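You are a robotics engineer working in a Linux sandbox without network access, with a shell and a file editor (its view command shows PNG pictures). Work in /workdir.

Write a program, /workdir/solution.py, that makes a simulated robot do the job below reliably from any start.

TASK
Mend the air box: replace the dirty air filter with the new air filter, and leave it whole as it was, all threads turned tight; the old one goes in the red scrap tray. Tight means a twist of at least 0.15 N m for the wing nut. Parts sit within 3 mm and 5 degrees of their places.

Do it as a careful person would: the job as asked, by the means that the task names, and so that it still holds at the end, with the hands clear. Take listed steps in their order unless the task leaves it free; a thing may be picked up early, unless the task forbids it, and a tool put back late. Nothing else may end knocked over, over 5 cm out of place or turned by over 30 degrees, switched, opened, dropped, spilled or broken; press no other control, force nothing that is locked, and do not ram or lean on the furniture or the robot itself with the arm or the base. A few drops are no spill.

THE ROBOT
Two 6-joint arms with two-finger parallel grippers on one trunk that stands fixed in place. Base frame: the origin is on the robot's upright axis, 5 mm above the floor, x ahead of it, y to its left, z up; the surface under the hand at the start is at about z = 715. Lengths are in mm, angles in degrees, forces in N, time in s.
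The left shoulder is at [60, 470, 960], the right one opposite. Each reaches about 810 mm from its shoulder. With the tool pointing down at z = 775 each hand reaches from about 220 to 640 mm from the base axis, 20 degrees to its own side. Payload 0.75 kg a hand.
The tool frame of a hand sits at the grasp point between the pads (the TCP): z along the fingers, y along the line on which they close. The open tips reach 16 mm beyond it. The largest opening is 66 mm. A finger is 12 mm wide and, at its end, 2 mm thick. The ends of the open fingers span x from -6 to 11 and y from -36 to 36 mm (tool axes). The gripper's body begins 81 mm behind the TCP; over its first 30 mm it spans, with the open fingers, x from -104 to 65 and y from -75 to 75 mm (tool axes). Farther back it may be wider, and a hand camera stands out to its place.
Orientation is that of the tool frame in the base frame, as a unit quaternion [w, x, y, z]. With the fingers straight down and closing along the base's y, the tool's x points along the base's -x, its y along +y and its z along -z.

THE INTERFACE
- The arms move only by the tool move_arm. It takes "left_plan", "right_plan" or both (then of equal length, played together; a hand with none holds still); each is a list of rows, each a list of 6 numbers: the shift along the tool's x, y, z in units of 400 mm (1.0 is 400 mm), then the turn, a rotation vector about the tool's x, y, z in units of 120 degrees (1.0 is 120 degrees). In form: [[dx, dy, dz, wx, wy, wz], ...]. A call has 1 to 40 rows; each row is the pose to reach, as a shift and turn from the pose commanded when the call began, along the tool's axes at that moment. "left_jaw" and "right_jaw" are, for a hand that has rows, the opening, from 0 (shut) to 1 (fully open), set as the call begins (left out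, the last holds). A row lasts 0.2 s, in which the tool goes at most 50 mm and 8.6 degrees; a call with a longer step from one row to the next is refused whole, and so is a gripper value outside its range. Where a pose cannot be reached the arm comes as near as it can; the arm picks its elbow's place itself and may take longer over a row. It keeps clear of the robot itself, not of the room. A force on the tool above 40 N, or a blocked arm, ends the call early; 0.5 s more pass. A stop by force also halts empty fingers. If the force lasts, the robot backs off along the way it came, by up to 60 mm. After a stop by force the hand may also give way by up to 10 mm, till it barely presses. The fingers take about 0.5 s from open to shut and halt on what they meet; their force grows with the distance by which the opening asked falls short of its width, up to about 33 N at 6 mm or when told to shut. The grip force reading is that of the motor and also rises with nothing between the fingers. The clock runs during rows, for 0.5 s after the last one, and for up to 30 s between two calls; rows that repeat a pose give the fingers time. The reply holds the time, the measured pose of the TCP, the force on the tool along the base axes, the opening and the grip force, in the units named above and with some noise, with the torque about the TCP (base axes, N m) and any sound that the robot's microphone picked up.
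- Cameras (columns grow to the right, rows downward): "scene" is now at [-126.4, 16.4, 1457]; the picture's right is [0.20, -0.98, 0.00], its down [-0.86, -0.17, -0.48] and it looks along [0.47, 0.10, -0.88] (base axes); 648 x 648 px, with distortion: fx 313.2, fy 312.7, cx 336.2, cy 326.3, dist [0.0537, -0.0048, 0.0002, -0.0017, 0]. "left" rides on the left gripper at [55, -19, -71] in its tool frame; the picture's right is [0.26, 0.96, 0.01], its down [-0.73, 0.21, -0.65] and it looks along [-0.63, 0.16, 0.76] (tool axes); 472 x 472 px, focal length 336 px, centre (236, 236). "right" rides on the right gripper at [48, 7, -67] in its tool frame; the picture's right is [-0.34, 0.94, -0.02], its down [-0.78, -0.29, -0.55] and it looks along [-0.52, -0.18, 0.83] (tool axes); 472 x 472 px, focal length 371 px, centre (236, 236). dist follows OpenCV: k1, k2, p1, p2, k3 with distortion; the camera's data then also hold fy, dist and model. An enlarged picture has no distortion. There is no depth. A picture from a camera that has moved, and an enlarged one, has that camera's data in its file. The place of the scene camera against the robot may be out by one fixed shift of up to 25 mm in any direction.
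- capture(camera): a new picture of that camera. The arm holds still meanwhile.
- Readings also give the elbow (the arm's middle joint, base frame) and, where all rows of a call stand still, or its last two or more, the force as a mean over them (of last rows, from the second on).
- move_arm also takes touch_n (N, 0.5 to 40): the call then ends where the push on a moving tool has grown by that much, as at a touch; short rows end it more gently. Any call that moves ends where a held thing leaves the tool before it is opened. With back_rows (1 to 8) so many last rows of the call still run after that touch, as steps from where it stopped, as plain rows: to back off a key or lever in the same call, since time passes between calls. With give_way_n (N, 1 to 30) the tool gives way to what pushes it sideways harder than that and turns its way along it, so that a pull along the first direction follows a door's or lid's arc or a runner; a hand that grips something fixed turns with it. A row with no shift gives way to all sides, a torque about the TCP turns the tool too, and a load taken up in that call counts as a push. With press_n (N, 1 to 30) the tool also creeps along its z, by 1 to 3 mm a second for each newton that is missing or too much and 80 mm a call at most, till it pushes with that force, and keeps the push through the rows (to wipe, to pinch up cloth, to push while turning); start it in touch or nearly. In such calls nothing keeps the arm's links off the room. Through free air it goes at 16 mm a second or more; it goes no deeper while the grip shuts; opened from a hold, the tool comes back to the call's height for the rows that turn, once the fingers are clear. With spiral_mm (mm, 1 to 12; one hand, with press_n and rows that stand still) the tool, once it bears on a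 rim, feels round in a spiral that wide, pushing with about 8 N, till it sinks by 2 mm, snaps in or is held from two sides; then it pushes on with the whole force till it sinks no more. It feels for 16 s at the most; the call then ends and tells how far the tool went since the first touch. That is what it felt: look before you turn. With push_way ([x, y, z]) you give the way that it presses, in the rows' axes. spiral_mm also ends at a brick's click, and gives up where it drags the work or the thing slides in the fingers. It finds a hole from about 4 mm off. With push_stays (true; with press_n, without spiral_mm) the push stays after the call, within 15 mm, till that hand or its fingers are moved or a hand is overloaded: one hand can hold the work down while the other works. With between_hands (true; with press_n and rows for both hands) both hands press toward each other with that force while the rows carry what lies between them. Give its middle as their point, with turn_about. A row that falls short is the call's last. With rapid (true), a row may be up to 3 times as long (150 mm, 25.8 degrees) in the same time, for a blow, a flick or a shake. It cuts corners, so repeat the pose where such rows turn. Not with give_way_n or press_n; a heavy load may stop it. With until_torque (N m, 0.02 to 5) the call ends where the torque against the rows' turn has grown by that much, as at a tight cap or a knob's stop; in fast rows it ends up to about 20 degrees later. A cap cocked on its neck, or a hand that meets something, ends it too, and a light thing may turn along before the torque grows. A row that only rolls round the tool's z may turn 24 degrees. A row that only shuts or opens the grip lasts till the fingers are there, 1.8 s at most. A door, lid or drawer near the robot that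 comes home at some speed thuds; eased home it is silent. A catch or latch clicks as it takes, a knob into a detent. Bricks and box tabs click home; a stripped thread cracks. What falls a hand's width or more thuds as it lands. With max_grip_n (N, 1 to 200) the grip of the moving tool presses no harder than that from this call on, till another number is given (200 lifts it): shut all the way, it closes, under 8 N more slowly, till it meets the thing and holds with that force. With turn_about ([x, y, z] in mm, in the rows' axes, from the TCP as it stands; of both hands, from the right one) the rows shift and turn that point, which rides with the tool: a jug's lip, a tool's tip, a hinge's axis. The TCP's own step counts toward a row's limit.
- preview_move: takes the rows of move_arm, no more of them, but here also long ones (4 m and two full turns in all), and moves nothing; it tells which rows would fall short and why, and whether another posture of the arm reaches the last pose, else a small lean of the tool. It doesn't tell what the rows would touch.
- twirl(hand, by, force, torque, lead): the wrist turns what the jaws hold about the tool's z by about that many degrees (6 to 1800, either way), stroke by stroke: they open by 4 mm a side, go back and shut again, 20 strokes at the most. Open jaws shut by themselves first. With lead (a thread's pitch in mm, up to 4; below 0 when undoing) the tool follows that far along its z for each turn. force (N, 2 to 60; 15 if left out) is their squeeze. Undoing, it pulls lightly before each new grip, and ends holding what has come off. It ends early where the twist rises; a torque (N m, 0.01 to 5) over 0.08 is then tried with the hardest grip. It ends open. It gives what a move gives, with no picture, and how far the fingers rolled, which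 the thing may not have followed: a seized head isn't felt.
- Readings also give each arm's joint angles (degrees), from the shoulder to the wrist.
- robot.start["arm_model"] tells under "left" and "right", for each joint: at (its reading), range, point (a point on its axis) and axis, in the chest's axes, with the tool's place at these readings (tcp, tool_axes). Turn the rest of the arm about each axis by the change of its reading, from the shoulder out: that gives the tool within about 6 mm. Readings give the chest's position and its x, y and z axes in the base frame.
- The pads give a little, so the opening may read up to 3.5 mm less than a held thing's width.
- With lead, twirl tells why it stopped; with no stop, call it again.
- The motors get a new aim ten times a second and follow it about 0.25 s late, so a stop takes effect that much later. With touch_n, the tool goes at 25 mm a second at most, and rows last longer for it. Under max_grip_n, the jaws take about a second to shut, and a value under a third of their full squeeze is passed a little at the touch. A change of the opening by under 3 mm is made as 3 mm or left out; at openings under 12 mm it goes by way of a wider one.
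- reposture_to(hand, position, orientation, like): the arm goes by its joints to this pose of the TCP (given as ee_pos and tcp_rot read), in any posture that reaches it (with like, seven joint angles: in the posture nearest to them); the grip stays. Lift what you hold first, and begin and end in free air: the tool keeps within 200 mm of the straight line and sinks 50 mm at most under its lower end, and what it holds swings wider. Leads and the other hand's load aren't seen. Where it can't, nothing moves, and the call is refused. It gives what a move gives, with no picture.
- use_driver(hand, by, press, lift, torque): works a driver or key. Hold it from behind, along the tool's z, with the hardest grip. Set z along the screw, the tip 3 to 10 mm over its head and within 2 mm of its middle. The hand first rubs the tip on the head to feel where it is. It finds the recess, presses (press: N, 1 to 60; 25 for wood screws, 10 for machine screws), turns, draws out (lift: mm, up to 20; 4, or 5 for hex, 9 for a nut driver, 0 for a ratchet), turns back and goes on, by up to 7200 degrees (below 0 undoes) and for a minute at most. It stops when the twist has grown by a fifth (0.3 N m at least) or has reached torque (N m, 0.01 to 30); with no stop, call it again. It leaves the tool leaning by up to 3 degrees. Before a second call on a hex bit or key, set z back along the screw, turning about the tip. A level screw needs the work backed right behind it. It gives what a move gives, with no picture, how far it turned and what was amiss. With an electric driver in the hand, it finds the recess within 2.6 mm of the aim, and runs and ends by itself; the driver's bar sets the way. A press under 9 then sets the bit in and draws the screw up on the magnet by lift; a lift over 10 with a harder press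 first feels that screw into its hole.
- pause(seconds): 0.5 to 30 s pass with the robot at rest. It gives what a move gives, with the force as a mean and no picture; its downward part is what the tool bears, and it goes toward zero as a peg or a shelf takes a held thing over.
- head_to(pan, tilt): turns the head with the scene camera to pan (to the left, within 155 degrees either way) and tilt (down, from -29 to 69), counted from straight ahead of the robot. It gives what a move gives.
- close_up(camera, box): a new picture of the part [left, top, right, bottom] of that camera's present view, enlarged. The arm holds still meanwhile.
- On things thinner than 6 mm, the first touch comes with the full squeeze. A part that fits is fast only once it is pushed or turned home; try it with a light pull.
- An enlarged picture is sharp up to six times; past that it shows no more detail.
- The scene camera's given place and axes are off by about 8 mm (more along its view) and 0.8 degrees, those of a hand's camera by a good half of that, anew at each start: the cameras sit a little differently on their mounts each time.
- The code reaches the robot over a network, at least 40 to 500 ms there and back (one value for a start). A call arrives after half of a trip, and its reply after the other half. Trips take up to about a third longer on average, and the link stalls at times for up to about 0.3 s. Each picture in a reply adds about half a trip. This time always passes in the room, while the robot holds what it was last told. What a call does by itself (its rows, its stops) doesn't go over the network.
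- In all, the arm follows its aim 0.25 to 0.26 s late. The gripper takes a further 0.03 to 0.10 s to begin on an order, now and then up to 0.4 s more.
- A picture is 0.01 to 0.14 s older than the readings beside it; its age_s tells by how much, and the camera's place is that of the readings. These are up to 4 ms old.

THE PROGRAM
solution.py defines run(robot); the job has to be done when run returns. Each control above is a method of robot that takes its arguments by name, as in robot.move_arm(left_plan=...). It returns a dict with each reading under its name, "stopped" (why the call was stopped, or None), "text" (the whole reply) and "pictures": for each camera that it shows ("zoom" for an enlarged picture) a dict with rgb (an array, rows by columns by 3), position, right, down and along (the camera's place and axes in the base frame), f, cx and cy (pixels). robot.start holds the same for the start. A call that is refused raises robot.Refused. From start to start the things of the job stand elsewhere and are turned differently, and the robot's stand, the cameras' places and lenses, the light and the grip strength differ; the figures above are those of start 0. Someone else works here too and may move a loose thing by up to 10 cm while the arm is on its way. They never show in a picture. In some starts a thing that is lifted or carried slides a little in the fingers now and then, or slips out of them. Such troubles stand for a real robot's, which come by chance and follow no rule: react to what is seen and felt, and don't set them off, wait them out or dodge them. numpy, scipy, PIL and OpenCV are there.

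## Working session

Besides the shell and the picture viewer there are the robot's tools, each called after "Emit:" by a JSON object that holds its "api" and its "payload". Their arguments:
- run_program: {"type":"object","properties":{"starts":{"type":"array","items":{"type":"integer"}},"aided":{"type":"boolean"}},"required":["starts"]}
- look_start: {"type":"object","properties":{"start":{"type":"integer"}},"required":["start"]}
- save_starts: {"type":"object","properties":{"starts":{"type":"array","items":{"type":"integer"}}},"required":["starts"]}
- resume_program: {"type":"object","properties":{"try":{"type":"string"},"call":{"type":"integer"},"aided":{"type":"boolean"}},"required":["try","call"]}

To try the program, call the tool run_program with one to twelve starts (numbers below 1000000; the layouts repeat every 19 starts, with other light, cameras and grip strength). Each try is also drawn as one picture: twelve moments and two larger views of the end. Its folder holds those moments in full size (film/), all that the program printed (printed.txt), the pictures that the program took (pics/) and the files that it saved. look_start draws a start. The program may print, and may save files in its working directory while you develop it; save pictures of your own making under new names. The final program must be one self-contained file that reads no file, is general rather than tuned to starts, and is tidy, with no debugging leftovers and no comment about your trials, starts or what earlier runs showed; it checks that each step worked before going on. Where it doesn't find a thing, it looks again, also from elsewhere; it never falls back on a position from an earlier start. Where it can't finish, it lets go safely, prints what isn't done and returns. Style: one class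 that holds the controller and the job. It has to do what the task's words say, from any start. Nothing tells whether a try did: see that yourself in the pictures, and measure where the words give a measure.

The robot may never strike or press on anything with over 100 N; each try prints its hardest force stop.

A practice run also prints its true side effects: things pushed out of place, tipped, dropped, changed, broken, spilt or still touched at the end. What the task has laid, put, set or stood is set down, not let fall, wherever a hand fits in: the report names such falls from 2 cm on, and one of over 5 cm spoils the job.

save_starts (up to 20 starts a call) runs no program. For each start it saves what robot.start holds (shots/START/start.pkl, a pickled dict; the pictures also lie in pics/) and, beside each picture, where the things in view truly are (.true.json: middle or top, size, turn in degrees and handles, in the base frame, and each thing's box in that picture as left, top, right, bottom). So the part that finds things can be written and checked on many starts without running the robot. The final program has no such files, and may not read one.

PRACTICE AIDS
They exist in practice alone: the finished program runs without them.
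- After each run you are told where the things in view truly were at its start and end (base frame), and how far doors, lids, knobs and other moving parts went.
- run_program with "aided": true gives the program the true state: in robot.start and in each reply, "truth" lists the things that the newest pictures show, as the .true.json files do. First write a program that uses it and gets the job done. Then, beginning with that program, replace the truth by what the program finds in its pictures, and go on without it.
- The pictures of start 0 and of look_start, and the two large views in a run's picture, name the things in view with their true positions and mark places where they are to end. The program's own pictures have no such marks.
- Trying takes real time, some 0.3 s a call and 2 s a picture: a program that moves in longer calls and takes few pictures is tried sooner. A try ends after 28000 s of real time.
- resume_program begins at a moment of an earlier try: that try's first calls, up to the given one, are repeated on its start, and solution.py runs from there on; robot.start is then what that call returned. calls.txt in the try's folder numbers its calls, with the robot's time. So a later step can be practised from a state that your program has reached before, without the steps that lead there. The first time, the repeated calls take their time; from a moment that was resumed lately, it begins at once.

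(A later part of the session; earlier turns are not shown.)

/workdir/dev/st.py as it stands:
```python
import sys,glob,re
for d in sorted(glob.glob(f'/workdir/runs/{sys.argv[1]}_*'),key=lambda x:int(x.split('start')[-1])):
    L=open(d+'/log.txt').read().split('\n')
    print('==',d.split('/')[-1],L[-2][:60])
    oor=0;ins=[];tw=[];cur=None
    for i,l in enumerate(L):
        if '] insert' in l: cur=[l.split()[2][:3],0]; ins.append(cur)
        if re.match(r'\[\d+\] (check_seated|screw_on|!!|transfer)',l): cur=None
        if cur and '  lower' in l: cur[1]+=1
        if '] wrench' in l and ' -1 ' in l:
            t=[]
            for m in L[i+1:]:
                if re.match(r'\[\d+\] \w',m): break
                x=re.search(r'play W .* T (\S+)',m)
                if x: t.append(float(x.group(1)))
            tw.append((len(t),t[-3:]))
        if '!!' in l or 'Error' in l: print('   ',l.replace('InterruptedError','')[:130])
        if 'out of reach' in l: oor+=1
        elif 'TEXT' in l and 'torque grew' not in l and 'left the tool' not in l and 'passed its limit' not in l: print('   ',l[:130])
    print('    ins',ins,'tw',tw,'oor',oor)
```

Emit:
{"api": "run_program", "payload": {"starts": [62,69,63,57,65,61,64,70,73,50,58,75], "aided": true}}

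```text
start 62: the program ran to its end; ended at 1778 s after 1064 calls; force stops 0; side effects: none; picture: runs/036_start62/film.png
truly, at the start (base frame, mm): black air box middle [418.0, -57.0, 756.0], turned -145.0 degrees; new air filter middle [367.0, -282.0, 738.0], turned 12.0 degrees; grey air box cover middle [418.0, -57.0, 783.0], turned -145.0 degrees; wing nut middle [470.0, -19.0, 799.0], turned -145.0 degrees; wing nut middle [365.0, -94.0, 799.0], turned -145.0 degrees; scrap top [554.0, 280.0, 714.0], turned -83.0 degrees; small rag middle [677.0, -308.0, 888.0], its own corners [[642.0, -249.0, 881.0], [620.0, -323.0, 867.0], [711.0, -367.0, 900.0], [738.0, -290.0, 891.0]], 79% lying open; valve spring middle [501.0, -316.0, 729.0], turned -160.0 degrees; narrow oily rag middle [747.0, -235.0, 891.0], its own corners [[677.0, -203.0, 877.0], [701.0, -297.0, 886.0], [810.0, -267.0, 911.0], [784.0, -172.0, 906.0]], 76% lying open; red scrap tray middle [554.0, 280.0, 728.0], turned -83.0 degrees
truly, at the end (base frame, mm): black air box middle [416.0, -57.0, 756.0], turned -145.0 degrees; new air filter middle [417.0, -58.0, 752.0], turned 36.0 degrees; grey air box cover middle [417.0, -56.0, 783.0], turned -145.0 degrees; wing nut middle [468.0, -20.0, 799.0], turned 1.0 degrees; wing nut middle [364.0, -94.0, 799.0], turned 23.0 degrees; dirty air filter middle [560.0, 278.0, 742.0], turned -110.0 degrees; scrap top [554.0, 280.0, 714.0], turned -83.0 degrees; blue tray middle [219.0, -606.0, 724.0], turned -121.0 degrees; valve spring middle [501.0, -316.0, 729.0], turned -160.0 degrees; small rag middle [677.0, -308.0, 888.0], its own corners [[642.0, -249.0, 881.0], [620.0, -323.0, 867.0], [711.0, -367.0, 900.0], [738.0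, -290.0, 891.0]], 79% lying open

start 69: the program ran to its end; ended at 1734 s after 1084 calls; force stops 0; side effects: none; picture: runs/036_start69/film.png
truly, at the start (base frame, mm): black air box middle [472.0, -32.0, 769.0], turned -36.0 degrees; new air filter middle [598.0, -306.0, 752.0], turned -180.0 degrees; grey air box cover middle [472.0, -32.0, 797.0], turned -36.0 degrees; wing nut middle [420.0, 5.0, 812.0], turned -36.0 degrees; wing nut middle [524.0, -70.0, 812.0], turned -36.0 degrees; scrap top [364.0, 243.0, 728.0], turned -66.0 degrees; red scrap tray middle [364.0, 243.0, 741.0], turned -66.0 degrees; air box leaflet middle [590.0, 386.0, 857.0], turned -82.0 degrees
truly, at the end (base frame, mm): black air box middle [465.0, -47.0, 769.0], turned -32.0 degrees; new air filter middle [465.0, -47.0, 766.0], turned 147.0 degrees; grey air box cover middle [465.0, -48.0, 797.0], turned -32.0 degrees; wing nut middle [411.0, -13.0, 812.0], turned 114.0 degrees; wing nut middle [520.0, -81.0, 812.0], turned -164.0 degrees; dirty air filter middle [362.0, 250.0, 756.0], turned -66.0 degrees; scrap top [364.0, 243.0, 728.0], turned -66.0 degrees; red scrap tray middle [364.0, 243.0, 741.0], turned -66.0 degrees; yellow cloth middle [437.0, -574.0, 741.0], its own corners [[373.0, -519.0, 724.0], [421.0, -605.0, 724.0], [536.0, -645.0, 724.0], [545.0, -532.0, 733.0]], 24% lying open; air box leaflet middle [590.0, 386.0, 857.0], turned -82.0 degrees

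start 63: the program ran to its end; ended at 1368 s after 973 calls; force stops 0; side effects: none; picture: runs/036_start63/film.png
truly, at the start (base frame, mm): black air box middle [286.0, -2.0, 759.0], turned -97.0 degrees; new air filter middle [489.0, -265.0, 742.0], turned -78.0 degrees; grey air box cover middle [286.0, -2.0, 787.0], turned -97.0 degrees; wing nut middle [294.0, 61.0, 802.0], turned -97.0 degrees; wing nut middle [278.0, -66.0, 802.0], turned -97.0 degrees; scrap top [307.0, 310.0, 718.0], turned -92.0 degrees; red scrap tray middle [307.0, 310.0, 731.0], turned -92.0 degrees; valve spring middle [580.0, -85.0, 733.0], turned -47.0 degrees; small rag middle [719.0, -71.0, 892.0], its own corners [[658.0, -40.0, 884.0], [679.0, -114.0, 871.0], [779.0, -102.0, 903.0], [761.0, -22.0, 895.0]], 79% lying open; T-handle scraper middle [767.0, 265.0, 908.0], turned 178.0 degrees; air box leaflet middle [544.0, 434.0, 847.0], turned -90.0 degrees
truly, at the end (base frame, mm): black air box middle [284.0, -2.0, 759.0], turned -97.0 degrees; grey air box cover middle [284.0, -2.0, 787.0], turned -97.0 degrees; wing nut middle [292.0, 61.0, 802.0], turned 121.0 degrees; wing nut middle [276.0, -66.0, 802.0], turned 8.0 degrees; dirty air filter middle [308.0, 300.0, 746.0], turned -92.0 degrees; scrap top [307.0, 310.0, 718.0], turned -92.0 degrees; yellow cloth middle [274.0, -491.0, 731.0], its own corners [[216.0, -430.0, 715.0], [254.0, -520.0, 715.0], [364.0, -573.0, 715.0], [386.0, -462.0, 724.0]], 24% lying open; red scrap tray middle [307.0, 310.0, 731.0], turned -92.0 degrees; air box leaflet middle [544.0, 434.0, 847.0], turned -90.0 degrees; blue tray middle [499.0, -530.0, 728.0], turned -91.0 degrees

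start 57: the program ran to its end; ended at 1621 s after 987 calls; force stops 0; side effects: none; picture: runs/036_start57/film.png
truly, at the start (base frame, mm): black air box middle [345.0, -10.0, 764.0], turned -141.0 degrees; new air filter middle [418.0, -227.0, 746.0], turned -90.0 degrees; grey air box cover middle [345.0, -10.0, 791.0], turned -141.0 degrees; wing nut middle [395.0, 31.0, 807.0], turned -141.0 degrees; wing nut middle [295.0, -50.0, 807.0], turned -141.0 degrees; scrap top [348.0, 317.0, 722.0], turned -90.0 degrees; valve spring middle [544.0, -195.0, 737.0], turned -125.0 degrees; red scrap tray middle [348.0, 317.0, 736.0], turned -90.0 degrees; small rag middle [750.0, -111.0, 896.0], its own corners [[689.0, -80.0, 889.0], [710.0, -154.0, 875.0], [810.0, -141.0, 908.0], [792.0, -62.0, 899.0]], 79% lying open; T-handle scraper middle [823.0, 211.0, 912.0], turned -171.0 degrees; air box leaflet middle [562.0, 450.0, 851.0], turned -88.0 degrees; narrow oily rag middle [769.0, -11.0, 899.0], its own corners [[693.0, -22.0, 885.0], [764.0, -88.0, 894.0], [839.0, -4.0, 919.0], [766.0, 62.0, 914.0]], 76% lying open; cream-handled pick middle [831.0, 186.0, 911.0], turned 6.0 degrees; yellow cloth middle [309.0, -535.0, 735.0], its own corners [[251.0, -475.0, 719.0], [290.0, -565.0, 719.0], [400.0, -616.0, 719.0], [420.0, -505.0, 728.0]], 24% lying open
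truly, at the end (base frame, mm): black air box middle [343.0, -5.0, 764.0], turned -139.0 degrees; grey air box cover middle [343.0, -5.0, 791.0], turned -139.0 degrees; wing nut middle [391.0, 37.0, 807.0], turned 31.0 degrees; wing nut middle [295.0, -48.0, 807.0], turned 11.0 degrees; dirty air filter middle [354.0, 318.0, 750.0], turned -90.0 degrees; scrap top [348.0, 317.0, 722.0], turned -90.0 degrees; yellow cloth middle [309.0, -535.0, 735.0], its own corners [[251.0, -475.0, 719.0], [290.0, -565.0, 719.0], [400.0, -616.0, 719.0], [420.0, -505.0, 728.0]], 24% lying open; red scrap tray middle [348.0, 317.0, 736.0], turned -90.0 degrees; air box leaflet middle [562.0, 450.0, 851.0], turned -88.0 degrees

start 65: the program ran to its end; ended at 1517 s after 967 calls; force stops 0; side effects: none; picture: runs/036_start65/film.png
truly, at the start (base frame, mm): black air box middle [294.0, 41.0, 775.0], turned -90.0 degrees; new air filter middle [468.0, -157.0, 757.0], turned 173.0 degrees; grey air box cover middle [294.0, 41.0, 802.0], turned -90.0 degrees; wing nut middle [294.0, 105.0, 818.0], turned -90.0 degrees; wing nut middle [294.0, -23.0, 818.0], turned -90.0 degrees; scrap top [288.0, 320.0, 733.0], turned -80.0 degrees; red scrap tray middle [288.0, 320.0, 747.0], turned -80.0 degrees; air box leaflet middle [482.0, 445.0, 862.0], turned -81.0 degrees; T-handle scraper middle [739.0, 263.0, 923.0], turned 179.0 degrees; cream-handled pick middle [743.0, 237.0, 922.0], turned -4.0 degrees; cylinder head middle [753.0, 398.0, 969.0], turned -88.0 degrees; narrow oily rag middle [732.0, 54.0, 910.0], its own corners [[658.0, 34.0, 896.0], [737.0, -23.0, 905.0], [801.0, 71.0, 930.0], [719.0, 127.0, 925.0]], 76% lying open
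truly, at the end (base frame, mm): black air box middle [291.0, 43.0, 775.0], turned -89.0 degrees; grey air box cover middle [291.0, 44.0, 802.0], turned -89.0 degrees; wing nut middle [290.0, 107.0, 818.0], turned -59.0 degrees; wing nut middle [293.0, -21.0, 818.0], turned 110.0 degrees; dirty air filter middle [287.0, 316.0, 761.0], turned -80.0 degrees; scrap top [288.0, 320.0, 733.0], turned -80.0 degrees; air box leaflet middle [482.0, 445.0, 862.0], turned -81.0 degrees; red scrap tray middle [288.0, 320.0, 747.0], turned -80.0 degrees; yellow cloth middle [345.0, -525.0, 746.0], its own corners [[279.0, -473.0, 730.0], [330.0, -557.0, 730.0], [446.0, -594.0, 730.0], [451.0, -481.0, 739.0]], 24% lying open

start 61: the program ran to its end; ended at 1827 s after 1030 calls; force stops 0; side effects: none; picture: runs/036_start61/film.png
truly, at the start (base frame, mm): black air box middle [404.0, 36.0, 771.0], turned -160.0 degrees; new air filter middle [416.0, -225.0, 753.0], turned 11.0 degrees; grey air box cover middle [404.0, 36.0, 798.0], turned -160.0 degrees; wing nut middle [464.0, 57.0, 814.0], turned -160.0 degrees; wing nut middle [344.0, 14.0, 814.0], turned -160.0 degrees; scrap top [347.0, 324.0, 729.0], turned -66.0 degrees; red scrap tray middle [347.0, 324.0, 743.0], turned -66.0 degrees; T-handle scraper middle [794.0, 259.0, 920.0], turned 178.0 degrees; air box leaflet middle [572.0, 497.0, 859.0], turned -87.0 degrees; cream-handled pick middle [798.0, 232.0, 919.0], turned -4.0 degrees; valve spring middle [589.0, -47.0, 744.0], turned -94.0 degrees
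truly, at the end (base frame, mm): black air box middle [399.0, 42.0, 771.0], turned -165.0 degrees; grey air box cover middle [400.0, 42.0, 798.0], turned -165.0 degrees; wing nut middle [461.0, 58.0, 814.0], turned 18.0 degrees; wing nut middle [338.0, 26.0, 814.0], turned 110.0 degrees; dirty air filter middle [354.0, 320.0, 757.0], turned 115.0 degrees; scrap top [347.0, 324.0, 729.0], turned -66.0 degrees; yellow cloth middle [338.0, -481.0, 743.0], its own corners [[279.0, -421.0, 726.0], [320.0, -510.0, 726.0], [431.0, -559.0, 726.0], [449.0, -448.0, 735.0]], 24% lying open; red scrap tray middle [347.0, 324.0, 743.0], turned -66.0 degrees; air box leaflet middle [572.0, 497.0, 859.0], turned -87.0 degrees

start 64: the program ran to its end; ended at 1749 s after 1187 calls; force stops 0; side effects: none; picture: runs/036_start64/film.png
truly, at the start (base frame, mm): black air box middle [461.0, 10.0, 758.0], turned -176.0 degrees; new air filter middle [437.0, -312.0, 741.0], turned -14.0 degrees; grey air box cover middle [461.0, 10.0, 786.0], turned -176.0 degrees; wing nut middle [525.0, 15.0, 801.0], turned -176.0 degrees; wing nut middle [398.0, 6.0, 801.0], turned -176.0 degrees; scrap top [671.0, 255.0, 717.0], turned -103.0 degrees; valve spring middle [578.0, -306.0, 732.0], turned -143.0 degrees; small rag middle [697.0, -335.0, 891.0], its own corners [[668.0, -273.0, 883.0], [639.0, -344.0, 870.0], [725.0, -396.0, 902.0], [760.0, -323.0, 894.0]], 79% lying open
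truly, at the end (base frame, mm): black air box middle [458.0, 1.0, 758.0], turned 177.0 degrees; new air filter middle [458.0, 1.0, 755.0], turned 177.0 degrees; grey air box cover middle [458.0, 0.0, 786.0], turned 177.0 degrees; wing nut middle [522.0, -3.0, 801.0], turned -1.0 degrees; wing nut middle [394.0, 5.0, 801.0], turned 0.0 degrees; dirty air filter middle [685.0, 265.0, 745.0], turned -173.0 degrees; scrap top [676.0, 254.0, 717.0], turned -104.0 degrees; blue tray middle [241.0, -560.0, 727.0], turned -129.0 degrees; small rag middle [697.0, -335.0, 891.0], its own corners [[668.0, -273.0, 883.0], [639.0, -344.0, 870.0], [725.0, -396.0, 902.0], [760.0, -323.0, 894.0]], 79% lying open

start 70: the program ran to its end; ended at 1597 s after 1049 calls; force stops 0; side effects: none; picture: runs/036_start70/film.png
truly, at the start (base frame, mm): black air box middle [454.0, 52.0, 760.0], turned -42.0 degrees; new air filter middle [595.0, -163.0, 743.0], turned 98.0 degrees; grey air box cover middle [454.0, 52.0, 788.0], turned -42.0 degrees; wing nut middle [406.0, 95.0, 803.0], turned -42.0 degrees; wing nut middle [501.0, 9.0, 803.0], turned -42.0 degrees; scrap top [332.0, 340.0, 719.0], turned -73.0 degrees; red scrap tray middle [332.0, 340.0, 732.0], turned -73.0 degrees; air box leaflet middle [537.0, 494.0, 848.0], turned -76.0 degrees
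truly, at the end (base frame, mm): black air box middle [452.0, 56.0, 760.0], turned -40.0 degrees; grey air box cover middle [452.0, 56.0, 788.0], turned -40.0 degrees; wing nut middle [403.0, 97.0, 803.0], turned 39.0 degrees; wing nut middle [501.0, 15.0, 803.0], turned -63.0 degrees; dirty air filter middle [336.0, 338.0, 747.0], turned -73.0 degrees; scrap top [332.0, 340.0, 719.0], turned -73.0 degrees; red scrap tray middle [332.0, 340.0, 732.0], turned -73.0 degrees; air box leaflet middle [537.0, 494.0, 848.0], turned -76.0 degrees; yellow cloth middle [493.0, -465.0, 732.0], its own corners [[424.0, -418.0, 716.0], [481.0, -498.0, 716.0], [600.0, -524.0, 716.0], [596.0, -411.0, 725.0]], 24% lying open
truly, parts that move: scooter wheel turns from 0 (shut) to 360 (open) degrees: 0 at the start, 0 to 0 on the way, 0 at the end

start 73: the program ran to its end; ended at 1740 s after 1062 calls; force stops 0; side effects: none; picture: runs/036_start73/film.png
truly, at the start (base frame, mm): black air box middle [429.0, 88.0, 758.0], turned -79.0 degrees; new air filter middle [618.0, -152.0, 740.0], turned -78.0 degrees; grey air box cover middle [429.0, 88.0, 785.0], turned -79.0 degrees; wing nut middle [417.0, 151.0, 800.0], turned -79.0 degrees; wing nut middle [440.0, 25.0, 800.0], turned -79.0 degrees; scrap top [421.0, 428.0, 716.0], turned -107.0 degrees; yellow cloth middle [404.0, -448.0, 729.0], its own corners [[344.0, -389.0, 713.0], [386.0, -478.0, 713.0], [498.0, -526.0, 713.0], [515.0, -414.0, 722.0]], 24% lying open; blue tray middle [631.0, -477.0, 726.0], turned -88.0 degrees; red scrap tray middle [421.0, 428.0, 729.0], turned -107.0 degrees; air box leaflet middle [633.0, 490.0, 845.0], turned -88.0 degrees
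truly, at the end (base frame, mm): black air box middle [410.0, 100.0, 758.0], turned -71.0 degrees; grey air box cover middle [410.0, 100.0, 785.0], turned -72.0 degrees; wing nut middle [389.0, 160.0, 800.0], turned 123.0 degrees; wing nut middle [431.0, 39.0, 800.0], turned -68.0 degrees; dirty air filter middle [422.0, 428.0, 744.0], turned -107.0 degrees; scrap top [421.0, 428.0, 716.0], turned -107.0 degrees; red scrap tray middle [421.0, 428.0, 729.0], turned -107.0 degrees; yellow cloth middle [404.0, -448.0, 729.0], its own corners [[344.0, -389.0, 713.0], [386.0, -478.0, 713.0], [498.0, -526.0, 713.0], [515.0, -414.0, 722.0]], 24% lying open; air box leaflet middle [633.0, 490.0, 845.0], turned -88.0 degrees

start 50: the program ran to its end; ended at 1456 s after 1026 calls; force stops 0; side effects: none; picture: runs/036_start50/film.png
truly, at the start (base frame, mm): black air box middle [472.0, -32.0, 764.0], turned -36.0 degrees; new air filter middle [598.0, -306.0, 747.0], turned -180.0 degrees; grey air box cover middle [472.0, -32.0, 792.0], turned -36.0 degrees; wing nut middle [420.0, 5.0, 807.0], turned -36.0 degrees; wing nut middle [524.0, -70.0, 807.0], turned -36.0 degrees; scrap top [364.0, 243.0, 723.0], turned -66.0 degrees; red scrap tray middle [364.0, 243.0, 736.0], turned -66.0 degrees; valve spring middle [684.0, -133.0, 738.0], turned -37.0 degrees; air box leaflet middle [590.0, 386.0, 852.0], turned -82.0 degrees
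truly, at the end (base frame, mm): black air box middle [473.0, -41.0, 764.0], turned -40.0 degrees; new air filter middle [471.0, -41.0, 761.0], turned 140.0 degrees; grey air box cover middle [473.0, -41.0, 792.0], turned -40.0 degrees; wing nut middle [424.0, 0.0, 807.0], turned 112.0 degrees; wing nut middle [522.0, -82.0, 807.0], turned -174.0 degrees; dirty air filter middle [367.0, 235.0, 751.0], turned -67.0 degrees; scrap top [364.0, 243.0, 723.0], turned -66.0 degrees; red scrap tray middle [364.0, 243.0, 736.0], turned -66.0 degrees; yellow cloth middle [437.0, -574.0, 736.0], its own corners [[373.0, -519.0, 719.0], [421.0, -605.0, 719.0], [536.0, -645.0, 719.0], [545.0, -532.0, 728.0]], 24% lying open; air box leaflet middle [590.0, 386.0, 852.0], turned -82.0 degrees

start 58: the program ran to its end; ended at 1772 s after 1051 calls; force stops 0; side effects: none; picture: runs/036_start58/film.png
truly, at the start (base frame, mm): black air box middle [361.0, 21.0, 762.0], turned -152.0 degrees; new air filter middle [344.0, -201.0, 745.0], turned 112.0 degrees; grey air box cover middle [361.0, 21.0, 790.0], turned -152.0 degrees; wing nut middle [417.0, 51.0, 805.0], turned -152.0 degrees; wing nut middle [305.0, -10.0, 805.0], turned -152.0 degrees; scrap top [340.0, 258.0, 721.0], turned -91.0 degrees; red scrap tray middle [340.0, 258.0, 734.0], turned -91.0 degrees; air box leaflet middle [574.0, 433.0, 849.0], turned -92.0 degrees; narrow oily rag middle [745.0, 11.0, 898.0], its own corners [[668.0, 3.0, 884.0], [736.0, -66.0, 892.0], [815.0, 15.0, 918.0], [744.0, 84.0, 912.0]], 76% lying open; cylinder head middle [820.0, 320.0, 956.0], turned -42.0 degrees; valve spring middle [579.0, -82.0, 736.0], turned -36.0 degrees
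truly, at the end (base frame, mm): black air box middle [359.0, 22.0, 762.0], turned -150.0 degrees; grey air box cover middle [358.0, 22.0, 790.0], turned -150.0 degrees; wing nut middle [415.0, 54.0, 805.0], turned -44.0 degrees; wing nut middle [304.0, -10.0, 806.0], turned -178.0 degrees; dirty air filter middle [341.0, 256.0, 749.0], turned -91.0 degrees; scrap top [340.0, 258.0, 721.0], turned -91.0 degrees; yellow cloth middle [264.0, -494.0, 734.0], its own corners [[208.0, -431.0, 718.0], [243.0, -522.0, 718.0], [352.0, -579.0, 718.0], [376.0, -468.0, 726.0]], 24% lying open; red scrap tray middle [340.0, 258.0, 734.0], turned -91.0 degrees; air box leaflet middle [574.0, 433.0, 849.0], turned -92.0 degrees; blue tray middle [488.0, -540.0, 731.0], turned -92.0 degrees

start 75: the program ran to its end; ended at 1973 s after 1128 calls; force stops 0; side effects: none; picture: runs/036_start75/film.png
truly, at the start (base frame, mm): black air box middle [526.0, 115.0, 773.0], turned -42.0 degrees; new air filter middle [401.0, -171.0, 756.0], turned 116.0 degrees; grey air box cover middle [526.0, 115.0, 801.0], turned -42.0 degrees; wing nut middle [478.0, 158.0, 816.0], turned -42.0 degrees; wing nut middle [574.0, 73.0, 816.0], turned -42.0 degrees; scrap top [367.0, 386.0, 732.0], turned -99.0 degrees; red scrap tray middle [367.0, 386.0, 745.0], turned -99.0 degrees; valve spring middle [544.0, -77.0, 747.0], turned -33.0 degrees; air box leaflet middle [579.0, 515.0, 861.0], turned -87.0 degrees; T-handle scraper middle [824.0, 294.0, 922.0], turned -180.0 degrees; narrow oily rag middle [782.0, 107.0, 909.0], its own corners [[706.0, 95.0, 895.0], [778.0, 30.0, 903.0], [852.0, 115.0, 929.0], [777.0, 180.0, 923.0]], 76% lying open; yellow cloth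 middle [331.0, -425.0, 745.0], its own corners [[272.0, -365.0, 729.0], [312.0, -455.0, 729.0], [424.0, -505.0, 729.0], [442.0, -393.0, 738.0]], 24% lying open; cream-handled pick middle [828.0, 268.0, 921.0], turned -2.0 degrees; small rag middle [765.0, 7.0, 906.0], its own corners [[703.0, 36.0, 898.0], [726.0, -37.0, 885.0], [826.0, -22.0, 917.0], [806.0, 56.0, 909.0]], 79% lying open
truly, at the end (base frame, mm): black air box middle [517.0, 113.0, 773.0], turned -46.0 degrees; grey air box cover middle [516.0, 113.0, 801.0], turned -46.0 degrees; wing nut middle [472.0, 159.0, 816.0], turned 87.0 degrees; wing nut middle [561.0, 67.0, 816.0], turned 34.0 degrees; dirty air filter middle [369.0, 384.0, 760.0], turned 81.0 degrees; scrap top [367.0, 386.0, 732.0], turned -99.0 degrees; red scrap tray middle [367.0, 386.0, 745.0], turned -99.0 degrees; yellow cloth middle [331.0, -425.0, 745.0], its own corners [[272.0, -365.0, 729.0], [312.0, -455.0, 729.0], [424.0, -505.0, 729.0], [442.0, -393.0, 738.0]], 24% lying open; air box leaflet middle [579.0, 515.0, 861.0], turned -87.0 degrees
```

```bash
cd /workdir && cp -r src src_036 && python3 dev/st.py 036; for d in runs/036_*; do echo $d; grep -E "start_thread|move ST" $d/log.txt | cut -c1-140; done
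```

```text
== 036_start50 [1026] END real 1653 cpu 129 mem 306
    ins [['new', 1], ['cov', 1], ['fir', 1], ['sec', 1]] tw [(11, [0.45, 0.46, 0.51]), (13, [0.44, 0.49, 0.5])] oor 0
== 036_start57 [987] END real 1773 cpu 130 mem 310
    [517] !! transfer ('the cover lies otherwise than planned for') 
    ins [['new', 1], ['cov', 1], ['fir', 1], ['sec', 1]] tw [(9, [0.48, 0.47, 0.5]), (11, [0.42, 0.52, 0.51])] oor 0
== 036_start58 [1051] END real 1880 cpu 134 mem 341
    [360] !! transfer ('the cover is not where it was') 
    ins [['new', 1], ['cov', 1], ['fir', 1], ['sec', 3]] tw [(12, [0.42, 0.48, 0.51]), (13, [0.47, 0.46, 0.46])] oor 0
== 036_start61 [1030] END real 1864 cpu 125 mem 317
    ins [['new', 1], ['cov', 1], ['fir', 1], ['sec', 1]] tw [(13, [0.48, 0.47, 0.52]), (13, [0.49, 0.45, 0.5])] oor 0
== 036_start62 [1064] END real 1964 cpu 133 mem 310
    ins [['new', 1], ['cov', 1], ['fir', 1], ['sec', 2]] tw [(13, [0.42, 0.48, 0.5]), (10, [0.41, 0.43, 0.57])] oor 0
== 036_start63 [973] END real 1619 cpu 141 mem 323
    [411] !! transfer ('the new filter is not where it was') 
    ins [['new', 3], ['cov', 1], ['fir', 1], ['sec', 1]] tw [(9, [0.39, 0.52, 0.48]), (12, [0.45, 0.5, 0.61])] oor 0
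== 036_start64 [1187] END real 2033 cpu 155 mem 326
    ins [['new', 1], ['cov', 7], ['fir', 1], ['sec', 1]] tw [(15, [0.45, 0.45, 0.54]), (9, [0.44, 0.47, 0.49])] oor 0
== 036_start65 [967] END real 1681 cpu 121 mem 315
    ins [['new', 1], ['cov', 1], ['fir', 1], ['sec', 1]] tw [(10, [0.49, 0.45, 0.5]), (10, [0.47, 0.46, 0.52])] oor 0
== 036_start69 [1084] END real 1900 cpu 135 mem 323
    ins [['new', 1], ['cov', 1], ['fir', 1], ['sec', 2]] tw [(13, [0.46, 0.51, 0.57]), (9, [0.43, 0.49, 0.49])] oor 0
== 036_start70 [1049] END real 1798 cpu 132 mem 301
    ins [['new', 1], ['cov', 1], ['fir', 1], ['sec', 2]] tw [(8, [0.43, 0.45, 0.53]), (8, [0.43, 0.47, 0.5])] oor 0
== 036_start73 [1062] END real 1912 cpu 149 mem 321
    [446] !! transfer ('the new filter is not where it was') 
    ins [['new', 1], ['cov', 1], ['fir', 1], ['sec', 2]] tw [(10, [0.43, 0.52, 0.45]), (10, [0.4, 0.52, 0.47])] oor 0
== 036_start75 [1128] END real 2083 cpu 132 mem 307
    ins [['new', 1], ['cov', 1], ['fir', 1], ['sec', 1]] tw [(26, [0.39, 0.41, 0.32]), (4, [0.59, 0.46, 0.5]), (8, [0.46, 0.42, 0.51])] oor 0
runs/036_start50
[684]   move ST [-0.5, -1.7, -14.4] [-1.2 -1 -5.2] true [0.3 0.4 0.1 -59 0]
[685]   move ST [-6.9, -6.6, 5.6] [-1 -0.6 0.2] true [0.3 0.4 0.1 -59 0]
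[685]   start_thread True
[870]   move ST [-0.5, -0.4, -13.8] [-1 -0.6 -5] true [0.3 0.3 0.1 16 0]
[871]   move ST [8.4, 8.1, 10.5] [-0.8 -0.8 0] true [0.3 0.3 0.1 16 0]
[871]   start_thread True
runs/036_start57
[674]   move ST [3.8, -4.0, -12.8] [-0.3 0.3 -6.1] true [-0.2 0.2 0.1 -45 0]
[675]   move ST [10.8, -12.1, -7.7] [-0.3 0.3 0] true [-0.2 0.2 0.1 -45 0]
[675]   start_thread True
[853]   move ST [0.9, 1.3, -16.5] [0 -0.9 -5.8] true [0.3 -0.5 0.1 -59 0]
[854]   move ST [0.8, -0.8, 3.1] [0.1 -0.7 -0.3] true [0.3 -0.5 -0.9 -59 0]
[854]   start_thread True
runs/036_start58
[702]   move ST [-9.0, 10.8, -15.0] [-1.5 0.7 -3.9] true [-0.9 -0.7 1.1 62 1]
[703]   move ST [-9.1, 10.8, 5.5] [-0.7 1.3 0.1] true [0.5 -0.3 0.1 62 0]
[703]   start_thread True
[892]   move ST [-0.8, -0.5, -6.4] [0.2 0.9 0.6] true [5.3 0.4 12.1 -18 16]
[894]   start_thread False
[911]   move ST [0.8, 1.3, -6.9] [0.1 -0.4 0.4] true [-0.7 3.9 12.1 -25 10]
[913]   start_thread False
[926]   move ST [2.8, 4.2, -14.6] [0.3 -0.5 -5.8] true [0.4 -0.2 0.1 -31 0]
[927]   move ST [4.5, 4.7, -10.2] [0.3 -0.4 0.2] true [0.4 -0.2 0.1 -32 0]
[927]   start_thread True
runs/036_start61
[663]   move ST [-7.0, 6.8, -15.2] [-0.5 1.1 -5.3] true [-0.8 0.4 0.1 -29 0]
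[664]   move ST [6.7, -5.6, -9.7] [-0.4 1.3 0.4] true [0.5 0.9 0.1 -29 0]
[664]   start_thread True
[860]   move ST [0.9, -3.3, -14.9] [-1 1.4 -6.1] true [0.3 1 0.1 65 0]
[861]   move ST [-6.2, 8.9, -5.7] [-0.8 0.8 0] true [-0.1 0 0.1 65 0]
[861]   start_thread True
runs/036_start62
[691]   move ST [20.9, 22.7, -12.6] [-0.2 -0.3 -5.6] true [0.6 -0.1 0.1 -58 0]
[692]   move ST [12.8, 14.9, -8.4] [0 -0.3 0.2] true [0.6 -0.1 0.1 -58 0]
[692]   start_thread True
[888]   move ST [1.1, -0.8, -7.9] [0.2 -0.6 -1.2] true [3.5 0.8 10.1 -16 4]
[890]   start_thread False
[906]   move ST [8.7, 11.0, -16.3] [-0.1 -0.5 -5.8] true [0.8 0.3 0.1 -39 0]
[907]   move ST [1.1, 0.8, 5.3] [0.3 -0.8 -0.2] true [0.8 0.3 -0.9 -39 0]
[907]   start_thread True
runs/036_start63
[661]   move ST [-4.1, 4.5, -17.4] [-3.2 0.9 -5] true [0.4 -0.3 0.1 1 0]
[662]   move ST [-3.2, 1.2, 7.6] [-3 1.2 0.2] true [-0.6 -0.4 0.1 1 0]
[662]   start_thread True
[840]   move ST [1.6, 3.1, -16.8] [-0.9 -1 -5.7] true [0.6 -0.7 0.1 75 0]
[841]   move ST [7.1, 14.8, -6.5] [-0.8 -1 0.4] true [0.6 -0.7 0.1 75 0]
[841]   start_thread True
runs/036_start64
[831]   move ST [-0.5, -2.5, -14.1] [-0.6 -1.6 -6] true [0.1 -0.4 0.1 -42 0]
[832]   move ST [-14.0, -15.4, 3.3] [-0.5 -1.5 -0.2] true [0.1 -0.4 0.1 -42 0]
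[832]   start_thread True
[1029]   move ST [1.8, 2.0, -13.2] [-0.5 -1 -5.9] true [0 0.1 0.1 -29 0]
[1030]   move ST [-8.8, -11.4, 3.4] [-0.3 -1 -0.1] true [0 0.1 0.1 -29 0]
[1030]   start_thread True
runs/036_start65
[656]   move ST [2.4, -3.3, -17.5] [-1.3 0.3 -5.1] true [0 -0.1 0.1 1 0]
[657]   move ST [2.6, -6.6, 9.6] [-1.6 0.7 -0.1] true [0 -0.1 -0.9 1 0]
[657]   start_thread True
[832]   move ST [0.3, 2.0, -14.9] [-1.3 -1.4 -5.8] true [0 0.1 -0.9 -14 0]
[833]   move ST [6.7, 15.9, -2.7] [-1.3 -1.3 0.2] true [0 0.1 -0.9 -13 0]
[833]   start_thread True
runs/036_start69
[730]   move ST [4.3, 6.1, -12.8] [-1.5 -1 -5.5] true [-0.3 -0.3 0.1 -61 0]
[731]   move ST [3.1, 3.5, 9.5] [-1.3 -0.8 0.1] true [-0.3 -0.3 0.1 -61 0]
[731]   start_thread True
[904]   move ST [1.5, 1.6, -9.6] [-0.2 -0.2 -5.7] true [0.3 0.3 0.1 15 0]
[906]   start_thread False
[920]   move ST [10.4, 7.4, -12.7] [-1.1 -0.8 -4.5] true [-0.2 -0.7 0.1 30 0]
[921]   move ST [7.8, 6.6, 10.4] [-0.4 -1.4 0.1] true [-0.2 -0.7 0.1 30 0]
[921]   start_thread True
runs/036_start70
[692]   move ST [0.4, -0.4, -17.9] [-0.5 0.5 -5.9] true [-0.9 0.5 0.1 43 0]
[693]   move ST [4.9, -4.9, -3.0] [-0.4 0.4 0.1] true [-0.9 0.5 0.1 43 0]
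[693]   start_thread True
[868]   move ST [-0.7, 0.9, -7.1] [0.5 -0.3 -0.9] true [-1.8 1.1 7.1 -35 12]
[870]   start_thread False
[889]   move ST [-3.1, 4.1, -15.2] [-0.4 0.1 -5.7] true [0.2 0.2 0.1 -57 0]
[890]   move ST [11.5, -11.8, -7.8] [-0.3 0.1 0.3] true [0.2 0.2 0.1 -57 0]
[890]   start_thread True
runs/036_start73
[717]   move ST [-0.5, -0.9, -16.8] [-1.1 -0.1 -5.7] true [-0.2 -0.4 -0.9 -3 0]
[718]   move ST [10.5, -12.1, -4.0] [-1.2 0 0.2] true [-0.2 -0.4 -0.9 -3 0]
[718]   start_thread True
[902]   move ST [21.7, -27.4, -10.0] [-0.2 0.1 -5.9] true [0 -0.5 -0.9 -29 0]
[904]   start_thread False
[921]   move ST [-0.3, -1.0, -14.7] [-0.9 0.1 -6] true [0.4 0.8 -0.9 -14 0]
[922]   move ST [-19.6, 22.1, 0.7] [-0.9 -0.1 -0.1] true [0.4 0.8 -0.9 -13 0]
[922]   start_thread True
runs/036_start75
[714]   move ST [3.6, -3.3, -17.6] [-0.7 0.4 -5] true [-0.2 0.2 0.1 -27 0]
[715]   move ST [4.7, -3.4, 8.1] [-0.8 0.6 0.5] true [0.4 1 0.1 -27 0]
[715]   start_thread True
[945]   move ST [5.6, -1.9, -12.7] [-0.6 0 -5.4] true [0.9 0.5 0.1 45 0]
[946]   move ST [-7.3, 4.1, 2.4] [-0.4 0 0.4] true [0.9 0.5 0.1 45 0]
[946]   start_thread True
```

```bash
cd /workdir && cat dev/tr.py; cat dev/L.sh; python3 dev/tr.py 036_start73 0 1100 | awk 'NR%6==0' | cut -c1-170 | head -50
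```

```text
import pickle,sys,numpy as np
f=lambda v,k=2:' '.join(('%'+'%d.%df'%(k+3,k))%x for x in v)
for r in pickle.load(open(f'/workdir/runs/{sys.argv[1]}/trace.pk','rb')):
    if int(sys.argv[2])<=r['c']<=int(sys.argv[3]):
        J=[1,2,4]
        print(r['c'],r['by'][:6],'q',f(r['q1'][J],0),'want',f((r['qt']-r['q0'])[J]),'got',f((r['q1']-r['q0'])[J]),'aim-q',f((r['qa']-r['q1'])[J]),'b',f(r['bias'][:,[1,2]].ravel(),1),'miss',f(r['miss'],1),'F',f(r['F'],0))
L () 
{ 
    awk -F'[][]' -v a=$2 -v b=$3 '($2>=a && $2<=b) || (/TRUTH/ && p>=a && p<=b){print} {if($2+0>0 && !/TRUTH/)p=$2}' runs/$1/log.txt | cut -c1-${4:-150}
}
21 g q   5  90  86 want -51.38 62.26  1.07 got -51.28 62.31  0.71 aim-q -2.14 -0.02  0.64 b  0.0  0.0  0.0  0.0 miss  3.4 -0.8 -0.9 F   9  11   2
34 g q   4  91  85 want -28.74 17.87 10.14 got -28.97 18.06 10.24 aim-q -1.80 -0.16  0.18 b  0.0  0.0  0.0  0.0 miss -0.4  1.6  0.5 F  10 -10   3
48 g q  44  66  70 want  0.23  0.33 -0.45 got  0.48  0.09 -0.29 aim-q -0.43  0.10 -0.16 b  0.0 -0.1  0.1 -0.2 miss  0.4  0.2 -1.2 F   0   0   4
55 g q  43  71  65 want -2.91  5.59 -2.79 got -2.27  4.34 -2.58 aim-q -3.48  1.11 -0.20 b  0.0 -0.1  0.1 -0.2 miss  3.4 -3.3  0.1 F  22 -22  -8
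65 g q  29  89  62 want -0.97 11.82 -11.06 got -1.04 11.39 -10.62 aim-q -2.48  0.28 -0.43 b  0.0 -0.1  0.1 -0.2 miss  0.7 -0.8  2.5 F  12 -11  -2
73 g q  33  90  56 want  0.58  0.13 -0.61 got  0.74 -0.15 -0.42 aim-q -0.37  0.35 -0.32 b -0.0  0.0 -0.0  0.0 miss  0.6 -0.5 -0.1 F   1  -1   4
123 g q  33  90  56 want -0.10 -0.14  0.79 got -0.14 -0.25  0.70 aim-q -2.66 -0.44  0.06 b -0.1  0.2 -0.1  0.3 miss  0.7 -0.9  0.9 F   1  -1  -7
153 g q  33  90  57 want  0.11 -0.17 -0.07 got  0.29 -0.49  0.00 aim-q -0.33 -0.46 -0.30 b  0.0  0.0  0.0  0.0 miss  1.2 -0.6 -0.1 F  -9  10   2
186 g q  28  88  63 want -3.36 -1.88  5.24 got -3.41 -1.68  5.34 aim-q -2.37 -1.01  0.16 b  0.2 -0.0  0.1 -0.0 miss -0.9  1.2 -0.6 F  -1   1  -8
193 g q  28 122  30 want  0.73 -0.14 -0.16 got  0.76 -0.40 -0.36 aim-q -0.11 -0.51 -0.19 b  0.1  0.0  0.1  0.1 miss  2.1 -1.6  0.5 F  -8   6   5
203 g q  52  47  81 want 22.73 -32.49  9.56 got 22.03 -30.90  8.78 aim-q  0.45 -2.36  0.95 b  0.1  0.0  0.1  0.1 miss -1.9  2.0 -1.3 F -16  19  -1
211 g q  56  48  77 want -0.22  1.11 -0.87 got -0.58  2.43 -1.88 aim-q -2.61 -1.27  0.69 b  0.2 -0.1  0.1  0.0 miss -1.1  1.3 -3.1 F  18 -22  -4
237 g q  56  47  77 want -1.95  3.46 -1.92 got -1.83  3.43 -2.21 aim-q -2.94 -0.31  0.30 b  0.3 -0.6  0.2 -0.4 miss  0.3 -0.8 -1.1 F  19 -22  -4
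249 g q  56  47  77 want  0.02  0.37 -0.48 got  0.04  0.63 -0.92 aim-q -1.47 -0.53  0.25 b  0.3 -0.4  0.2 -0.3 miss  0.2 -0.1 -1.6 F  10 -13   0
297 g q  56  47  78 want  0.06 -0.48  0.24 got -0.19  0.11 -0.13 aim-q -0.00 -1.67  0.73 b  0.3 -0.3  0.1 -0.3 miss -0.1  1.0 -0.5 F -16  19   1
330 g q  20  99  60 want -34.24 60.81 -27.55 got -34.04 60.72 -27.71 aim-q -2.29 -0.19  0.18 b  0.3 -0.4  0.1 -0.3 miss  0.9 -0.1 -1.0 F  13  -7  -3
337 g q  37 103  40 want  0.45  0.17 -0.71 got  0.40  0.12 -0.68 aim-q  0.02 -0.12 -0.09 b  0.3 -0.4  0.2 -0.2 miss  0.2 -0.7  0.5 F   1   0   4
349 g q  40  70  69 want  5.88 -2.71 -4.06 got  5.84 -2.85 -4.23 aim-q -0.04 -1.05  0.12 b  0.3 -0.4  0.2 -0.2 miss  0.4 -1.6  1.1 F  -8   9   2
356 g q  42  71  66 want -0.01  0.47 -0.60 got  0.00  0.00  0.00 aim-q -1.31  0.08 -0.48 b  0.3 -0.5  0.2 -0.4 miss  0.3 -0.4  2.2 F  -2   2  -0
363 g q  41  72  66 want -1.58 -0.78  2.36 got -1.39 -0.67  2.29 aim-q -2.90 -1.33  0.59 b  0.1 -0.4  0.1 -0.4 miss -0.3  0.8 -2.2 F   0   1  -9
371 g q  23 116  40 want  0.80  0.14 -0.77 got  0.81  0.03 -0.48 aim-q -0.06 -0.03 -0.19 b  0.1 -0.3  0.1 -0.2 miss -0.6  0.7  0.3 F   1   2   4
389 g q   4  91  85 want 34.40 -29.94 -0.08 got 34.42 -30.23  0.23 aim-q  0.01 -0.85  0.19 b  0.1 -0.3  0.1 -0.2 miss -0.1 -0.2  1.4 F  -8  10  -6
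398 g q  44  74  62 want  0.25  0.51 -0.73 got  0.46  0.35 -0.51 aim-q -0.45  0.18 -0.38 b  0.2 -0.1  0.0 -0.0 miss -0.4  0.2 -1.1 F   3  -4   3
405 g q  37  68  75 want -7.76 -5.53 13.28 got -7.33 -5.95 13.73 aim-q -3.06 -0.48 -0.06 b  0.2 -0.1  0.0 -0.0 miss -0.4 -0.3 -1.7 F  -0   0  -8
413 g q  22 118  40 want  0.72  0.03 -0.97 got  0.82 -0.07 -0.75 aim-q -0.27 -0.18 -0.51 b  0.1  0.0 -0.1  0.2 miss -0.3  0.2 -0.3 F  -4   2   4
419 g q  25 118  35 want  0.88 -0.09 -0.77 got  0.54 -0.42 -0.20 aim-q  0.15 -0.47 -0.86 b  0.1  0.0 -0.1  0.2 miss  1.7 -1.1  3.2 F -12   1  11
449 g q  61  36  72 want -5.92  5.28  0.67 got -7.21  7.66 -0.05 aim-q -2.01 -2.23  0.89 b -0.1  0.3 -0.3  0.1 miss -3.7 -1.4  0.6 F  25  14  -2
481 g q  63  36  77 want -0.11  0.02  0.23 got -0.12 -0.25  0.73 aim-q -3.24  0.03 -0.29 b -0.1  0.2 -0.1  0.1 miss -0.6 -0.0  1.4 F  -3  -1  -5
487 g q  66  36  74 want  0.68 -0.51 -0.34 got  0.51  0.01 -1.27 aim-q -0.28 -1.11  0.52 b -0.1  0.2 -0.1  0.1 miss  1.1  1.1 -0.7 F  10   5   3
495 g q  42  81  58 want  0.57  0.01 -0.50 got  0.79 -0.16 -0.26 aim-q -0.62 -0.09 -0.54 b -0.1  0.2 -0.2  0.1 miss -0.3 -0.3 -1.1 F  -6  -8   3
503 g q  40  81  59 want -3.92 -0.25  4.16 got -3.67 -0.59  4.36 aim-q -3.11 -0.28  0.06 b -0.1  0.2 -0.2  0.1 miss  0.1  0.8 -0.6 F  -2  -1  -8
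521 g q  57  50  57 want  1.51 -1.11 -0.58 got  1.59 -1.04 -0.66 aim-q -0.37 -0.94 -0.25 b  0.2 -0.1  0.0  0.2 miss -0.3  0.2 -1.2 F  -9  19   4
527 g q  62  46  57 want  0.53 -0.27 -0.15 got  0.63 -0.49  0.04 aim-q -0.43 -0.68 -0.48 b  0.2 -0.1 -0.0  0.2 miss  0.4 -0.0  0.1 F -10  20   4
537 g q  30  84  54 want  0.28 -0.06 -0.46 got  0.26 -0.10 -0.49 aim-q -0.20 -0.86 -0.26 b  0.2 -0.1 -0.0  0.2 miss  1.0  0.4  0.4 F  -9   8   1
543 g q  33  86  49 want  0.33  0.10 -0.54 got  0.26  0.51 -0.78 aim-q -0.15 -0.22 -0.05 b  0.2 -0.1 -0.0  0.2 miss -2.2 -0.1 -1.4 F   3  -1   3
549 g q  36  87  46 want  0.31  0.08 -0.84 got  0.35  0.10 -0.80 aim-q -0.27  0.17 -0.34 b  0.2 -0.1 -0.0  0.2 miss -0.6 -0.1 -0.4 F   2  -2   4
555 g q  39  87  42 want  0.01 -0.22 -0.04 got -0.03 -0.27 -0.20 aim-q -1.36 -0.90  0.13 b  0.2 -0.1 -0.0  0.1 miss  0.0 -1.3  0.7 F  -6   8  -2
569 g q  39  87  42 want  0.36  0.13 -0.34 got  0.26  0.16 -0.38 aim-q -0.11  0.00 -0.35 b  0.2 -0.2  0.0  0.0 miss  0.7  0.4  0.7 F   2  -2   4
598 g q   4  91  84 want 34.15 -29.47 -0.48 got 34.57 -30.06 -0.30 aim-q -0.44 -0.37  0.06 b  0.2 -0.2  0.0  0.0 miss  2.2 -0.8  0.3 F  -9  10  -6
606 g q  23 116  40 want  0.76 -0.04 -0.46 got  0.79 -0.00 -0.12 aim-q -0.12 -0.35 -0.62 b  0.2  0.0  0.0  0.1 miss -1.2 -1.1 -0.3 F  -9  -3   5
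613 g q  10 110  60 want -13.73 -6.10 19.83 got -13.16 -6.12 19.69 aim-q -2.41 -0.76  0.36 b  0.2  0.0  0.1  0.1 miss -0.2  0.4 -3.6 F   2  -0 -10
623 g q  38  67  75 want  0.19 -0.29 -0.30 got  0.34 -0.34 -0.11 aim-q -0.40 -0.84 -0.46 b  0.1 -0.1 -0.0  0.0 miss -0.4  0.4 -1.1 F -12  12  -1
629 g q  40  69  70 want -0.05  0.48 -0.84 got -0.01  0.45 -0.93 aim-q -2.81  0.09 -0.19 b  0.1 -0.1 -0.0  0.0 miss  0.2 -0.4 -0.2 F  12 -14  -4
635 g q  42  71  68 want -0.26 -0.02  0.08 got -0.06  0.11  0.15 aim-q -3.14 -0.52  0.21 b -0.1 -0.1 -0.2  0.1 miss -1.1  0.9 -2.4 F   3  -3  -8
643 g q  41  72  67 want -0.37  0.81 -0.39 got -0.58  1.17 -0.39 aim-q -2.83 -0.31  0.01 b -0.2 -0.0 -0.2  0.0 miss -1.0  1.1  0.2 F  14 -15  -4
651 g q  42  72  66 want  0.36  0.23 -0.61 got  0.32  0.21 -0.33 aim-q -0.38  0.06 -0.49 b -0.1 -0.0 -0.2 -0.0 miss -0.7  0.4  0.5 F   2  -3   4
682 g q  24 120  35 want  8.40 -3.03 -5.26 got  8.27 -3.03 -5.53 aim-q -0.15 -0.83  0.07 b -0.1 -0.0 -0.2 -0.0 miss  1.4 -0.4  0.8 F  -8   6   5
689 g q  28 121  30 want  0.88  0.32 -0.82 got  0.58  0.43 -1.00 aim-q  0.12 -0.05  0.09 b -0.1 -0.0 -0.1  0.0 miss  0.6 -0.8  1.6 F   3  -2   5
696 g q  27 121  32 want -3.06  0.25  2.81 got -3.08  0.20  2.66 aim-q -2.29  0.14  0.38 b -0.0  0.0  0.0  0.1 miss  1.0 -0.4  0.3 F   7  -5  -8
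705 g q  31  87  62 want  0.21  0.21 -0.53 got  0.58 -0.05 -0.27 aim-q -0.50  0.29 -0.34 b -0.0 -0.1  0.1 -0.0 miss -0.5 -0.4 -1.8 F   2  -1   5
```

```bash
cd /workdir && . dev/L.sh; L 036_start73 885 925 170; echo; grep -n "wrench" runs/036_start75/log.txt
```

```text
[893]   settle poor [-0.4 0.3 -1.6 0 0.2 0]
[894]   #239 wfit_box s q 0.93 [419.3 100.6 711.5 105.1 0] chg [-0.2 -0.2 0 0 0 0] 
[894]   #240 match_held_nut_secondnu s q 0.67 [437 37 807.1 135.3 0.2] chg [0.5 -2.1 0 0 0 0.2] 
[894]   #241 match_held_nut_secondnu s q 0.89 [437.1 38.9 807.1 134.3 0.2] chg [0.1 1.9 0 0 0 -1] 
[895]   #242 wfit_box r q 0.77 [419.7 100.6 711.5 104.7 0] chg [0.2 -0.2 0 0 0 -0.4] 
[895]   #243 match_held_nut_secondnu r q 0.31 [437 41.2 807.1 134.8 0.2] chg [0.5 2.2 0 0 0 -0.3] 
[895]   #244 match_held_nut_secondnu r q 0.61 [436.9 41 807.1 134.5 0.2] chg [-0.1 -0.2 0 0 0 -0.4] 
[895]   observe True [0.1 -0.3 10.6 29.4 0.3] true [0 -0.5 10.1 30 2] link [1.6 2.8 1.9]
[898]   lower 0.8 xy [0.1 -0.2] [18.3, -19.2, -3.1]
[902]   move ST [21.7, -27.4, -10.0] [-0.2 0.1 -5.9] true [0 -0.5 -0.9 -29 0]
[904]   #245 sight_hold_secondnu l q 0.83 [3.1 1.2 18.1 19.9 179.4] chg [-0.7 1.4 0.6 -0.1 -0.3 20.7] 
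[904]   sight_hold True [3.3 1.3 -0.4] tilt [0.1 -0.6]
[904]   start_thread False
[913]   settle poor [1.1 0.8 0.7 0 0.1 0.1]
[914]   #246 wfit_box s q 0.92 [418.5 100.8 711.5 104.8 0] chg [-0.9 0 0 0 0 -0.3] 
[914]   #247 match_held_nut_secondnu s q 0.72 [434.7 38.4 804.8 135.1 0.1] chg [-0.7 -1.8 0 0 0 0.1] 
[914]   #248 match_held_nut_secondnu s q 0.92 [434.4 38.4 804.8 134 0.1] chg [-0.2 0 0 0 0 -1.2] 
[915]   #249 wfit_box r q 0.80 [418.9 100.9 711.5 104.4 0] chg [-0.5 0.1 0 0 0 -0.7] 
[915]   #250 match_held_nut_secondnu r q 0.39 [434.1 38.2 804.8 135 0.1] chg [-1.3 -2 0 0 0 0] 
[915]   #251 match_held_nut_secondnu r q 0.76 [434.1 38.2 804.8 134.9 0.1] chg [0 0 0 0 0 0] 
[915]   observe True [-0.3 0.5 7.2 29.6 0.5] true [-0.8 0.7 6.1 28 0] link [1.8 1.1 1.8]
[917]   lower 0.4 xy [-0.4 0] [8.4, -11.5, 12.2]
[921]   move ST [-0.3, -1.0, -14.7] [-0.9 0.1 -6] true [0.4 0.8 -0.9 -14 0]
[922]   move ST [-19.6, 22.1, 0.7] [-0.9 -0.1 -0.1] true [0.4 0.8 -0.9 -13 0]
[922]   start_thread True
[924] screw_on second wing nut left t 1499.0

34:[84] wrench first wing nut 1 8 left t 165.1
88:[223] wrench second wing nut 1 8 left t 388.5
355:[808] wrench first wing nut -1 26 left t 1420.1
387:[853] wrench first wing nut -1 26 left t 1477.2
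476:[1065] wrench second wing nut -1 26 left t 1867.0
```

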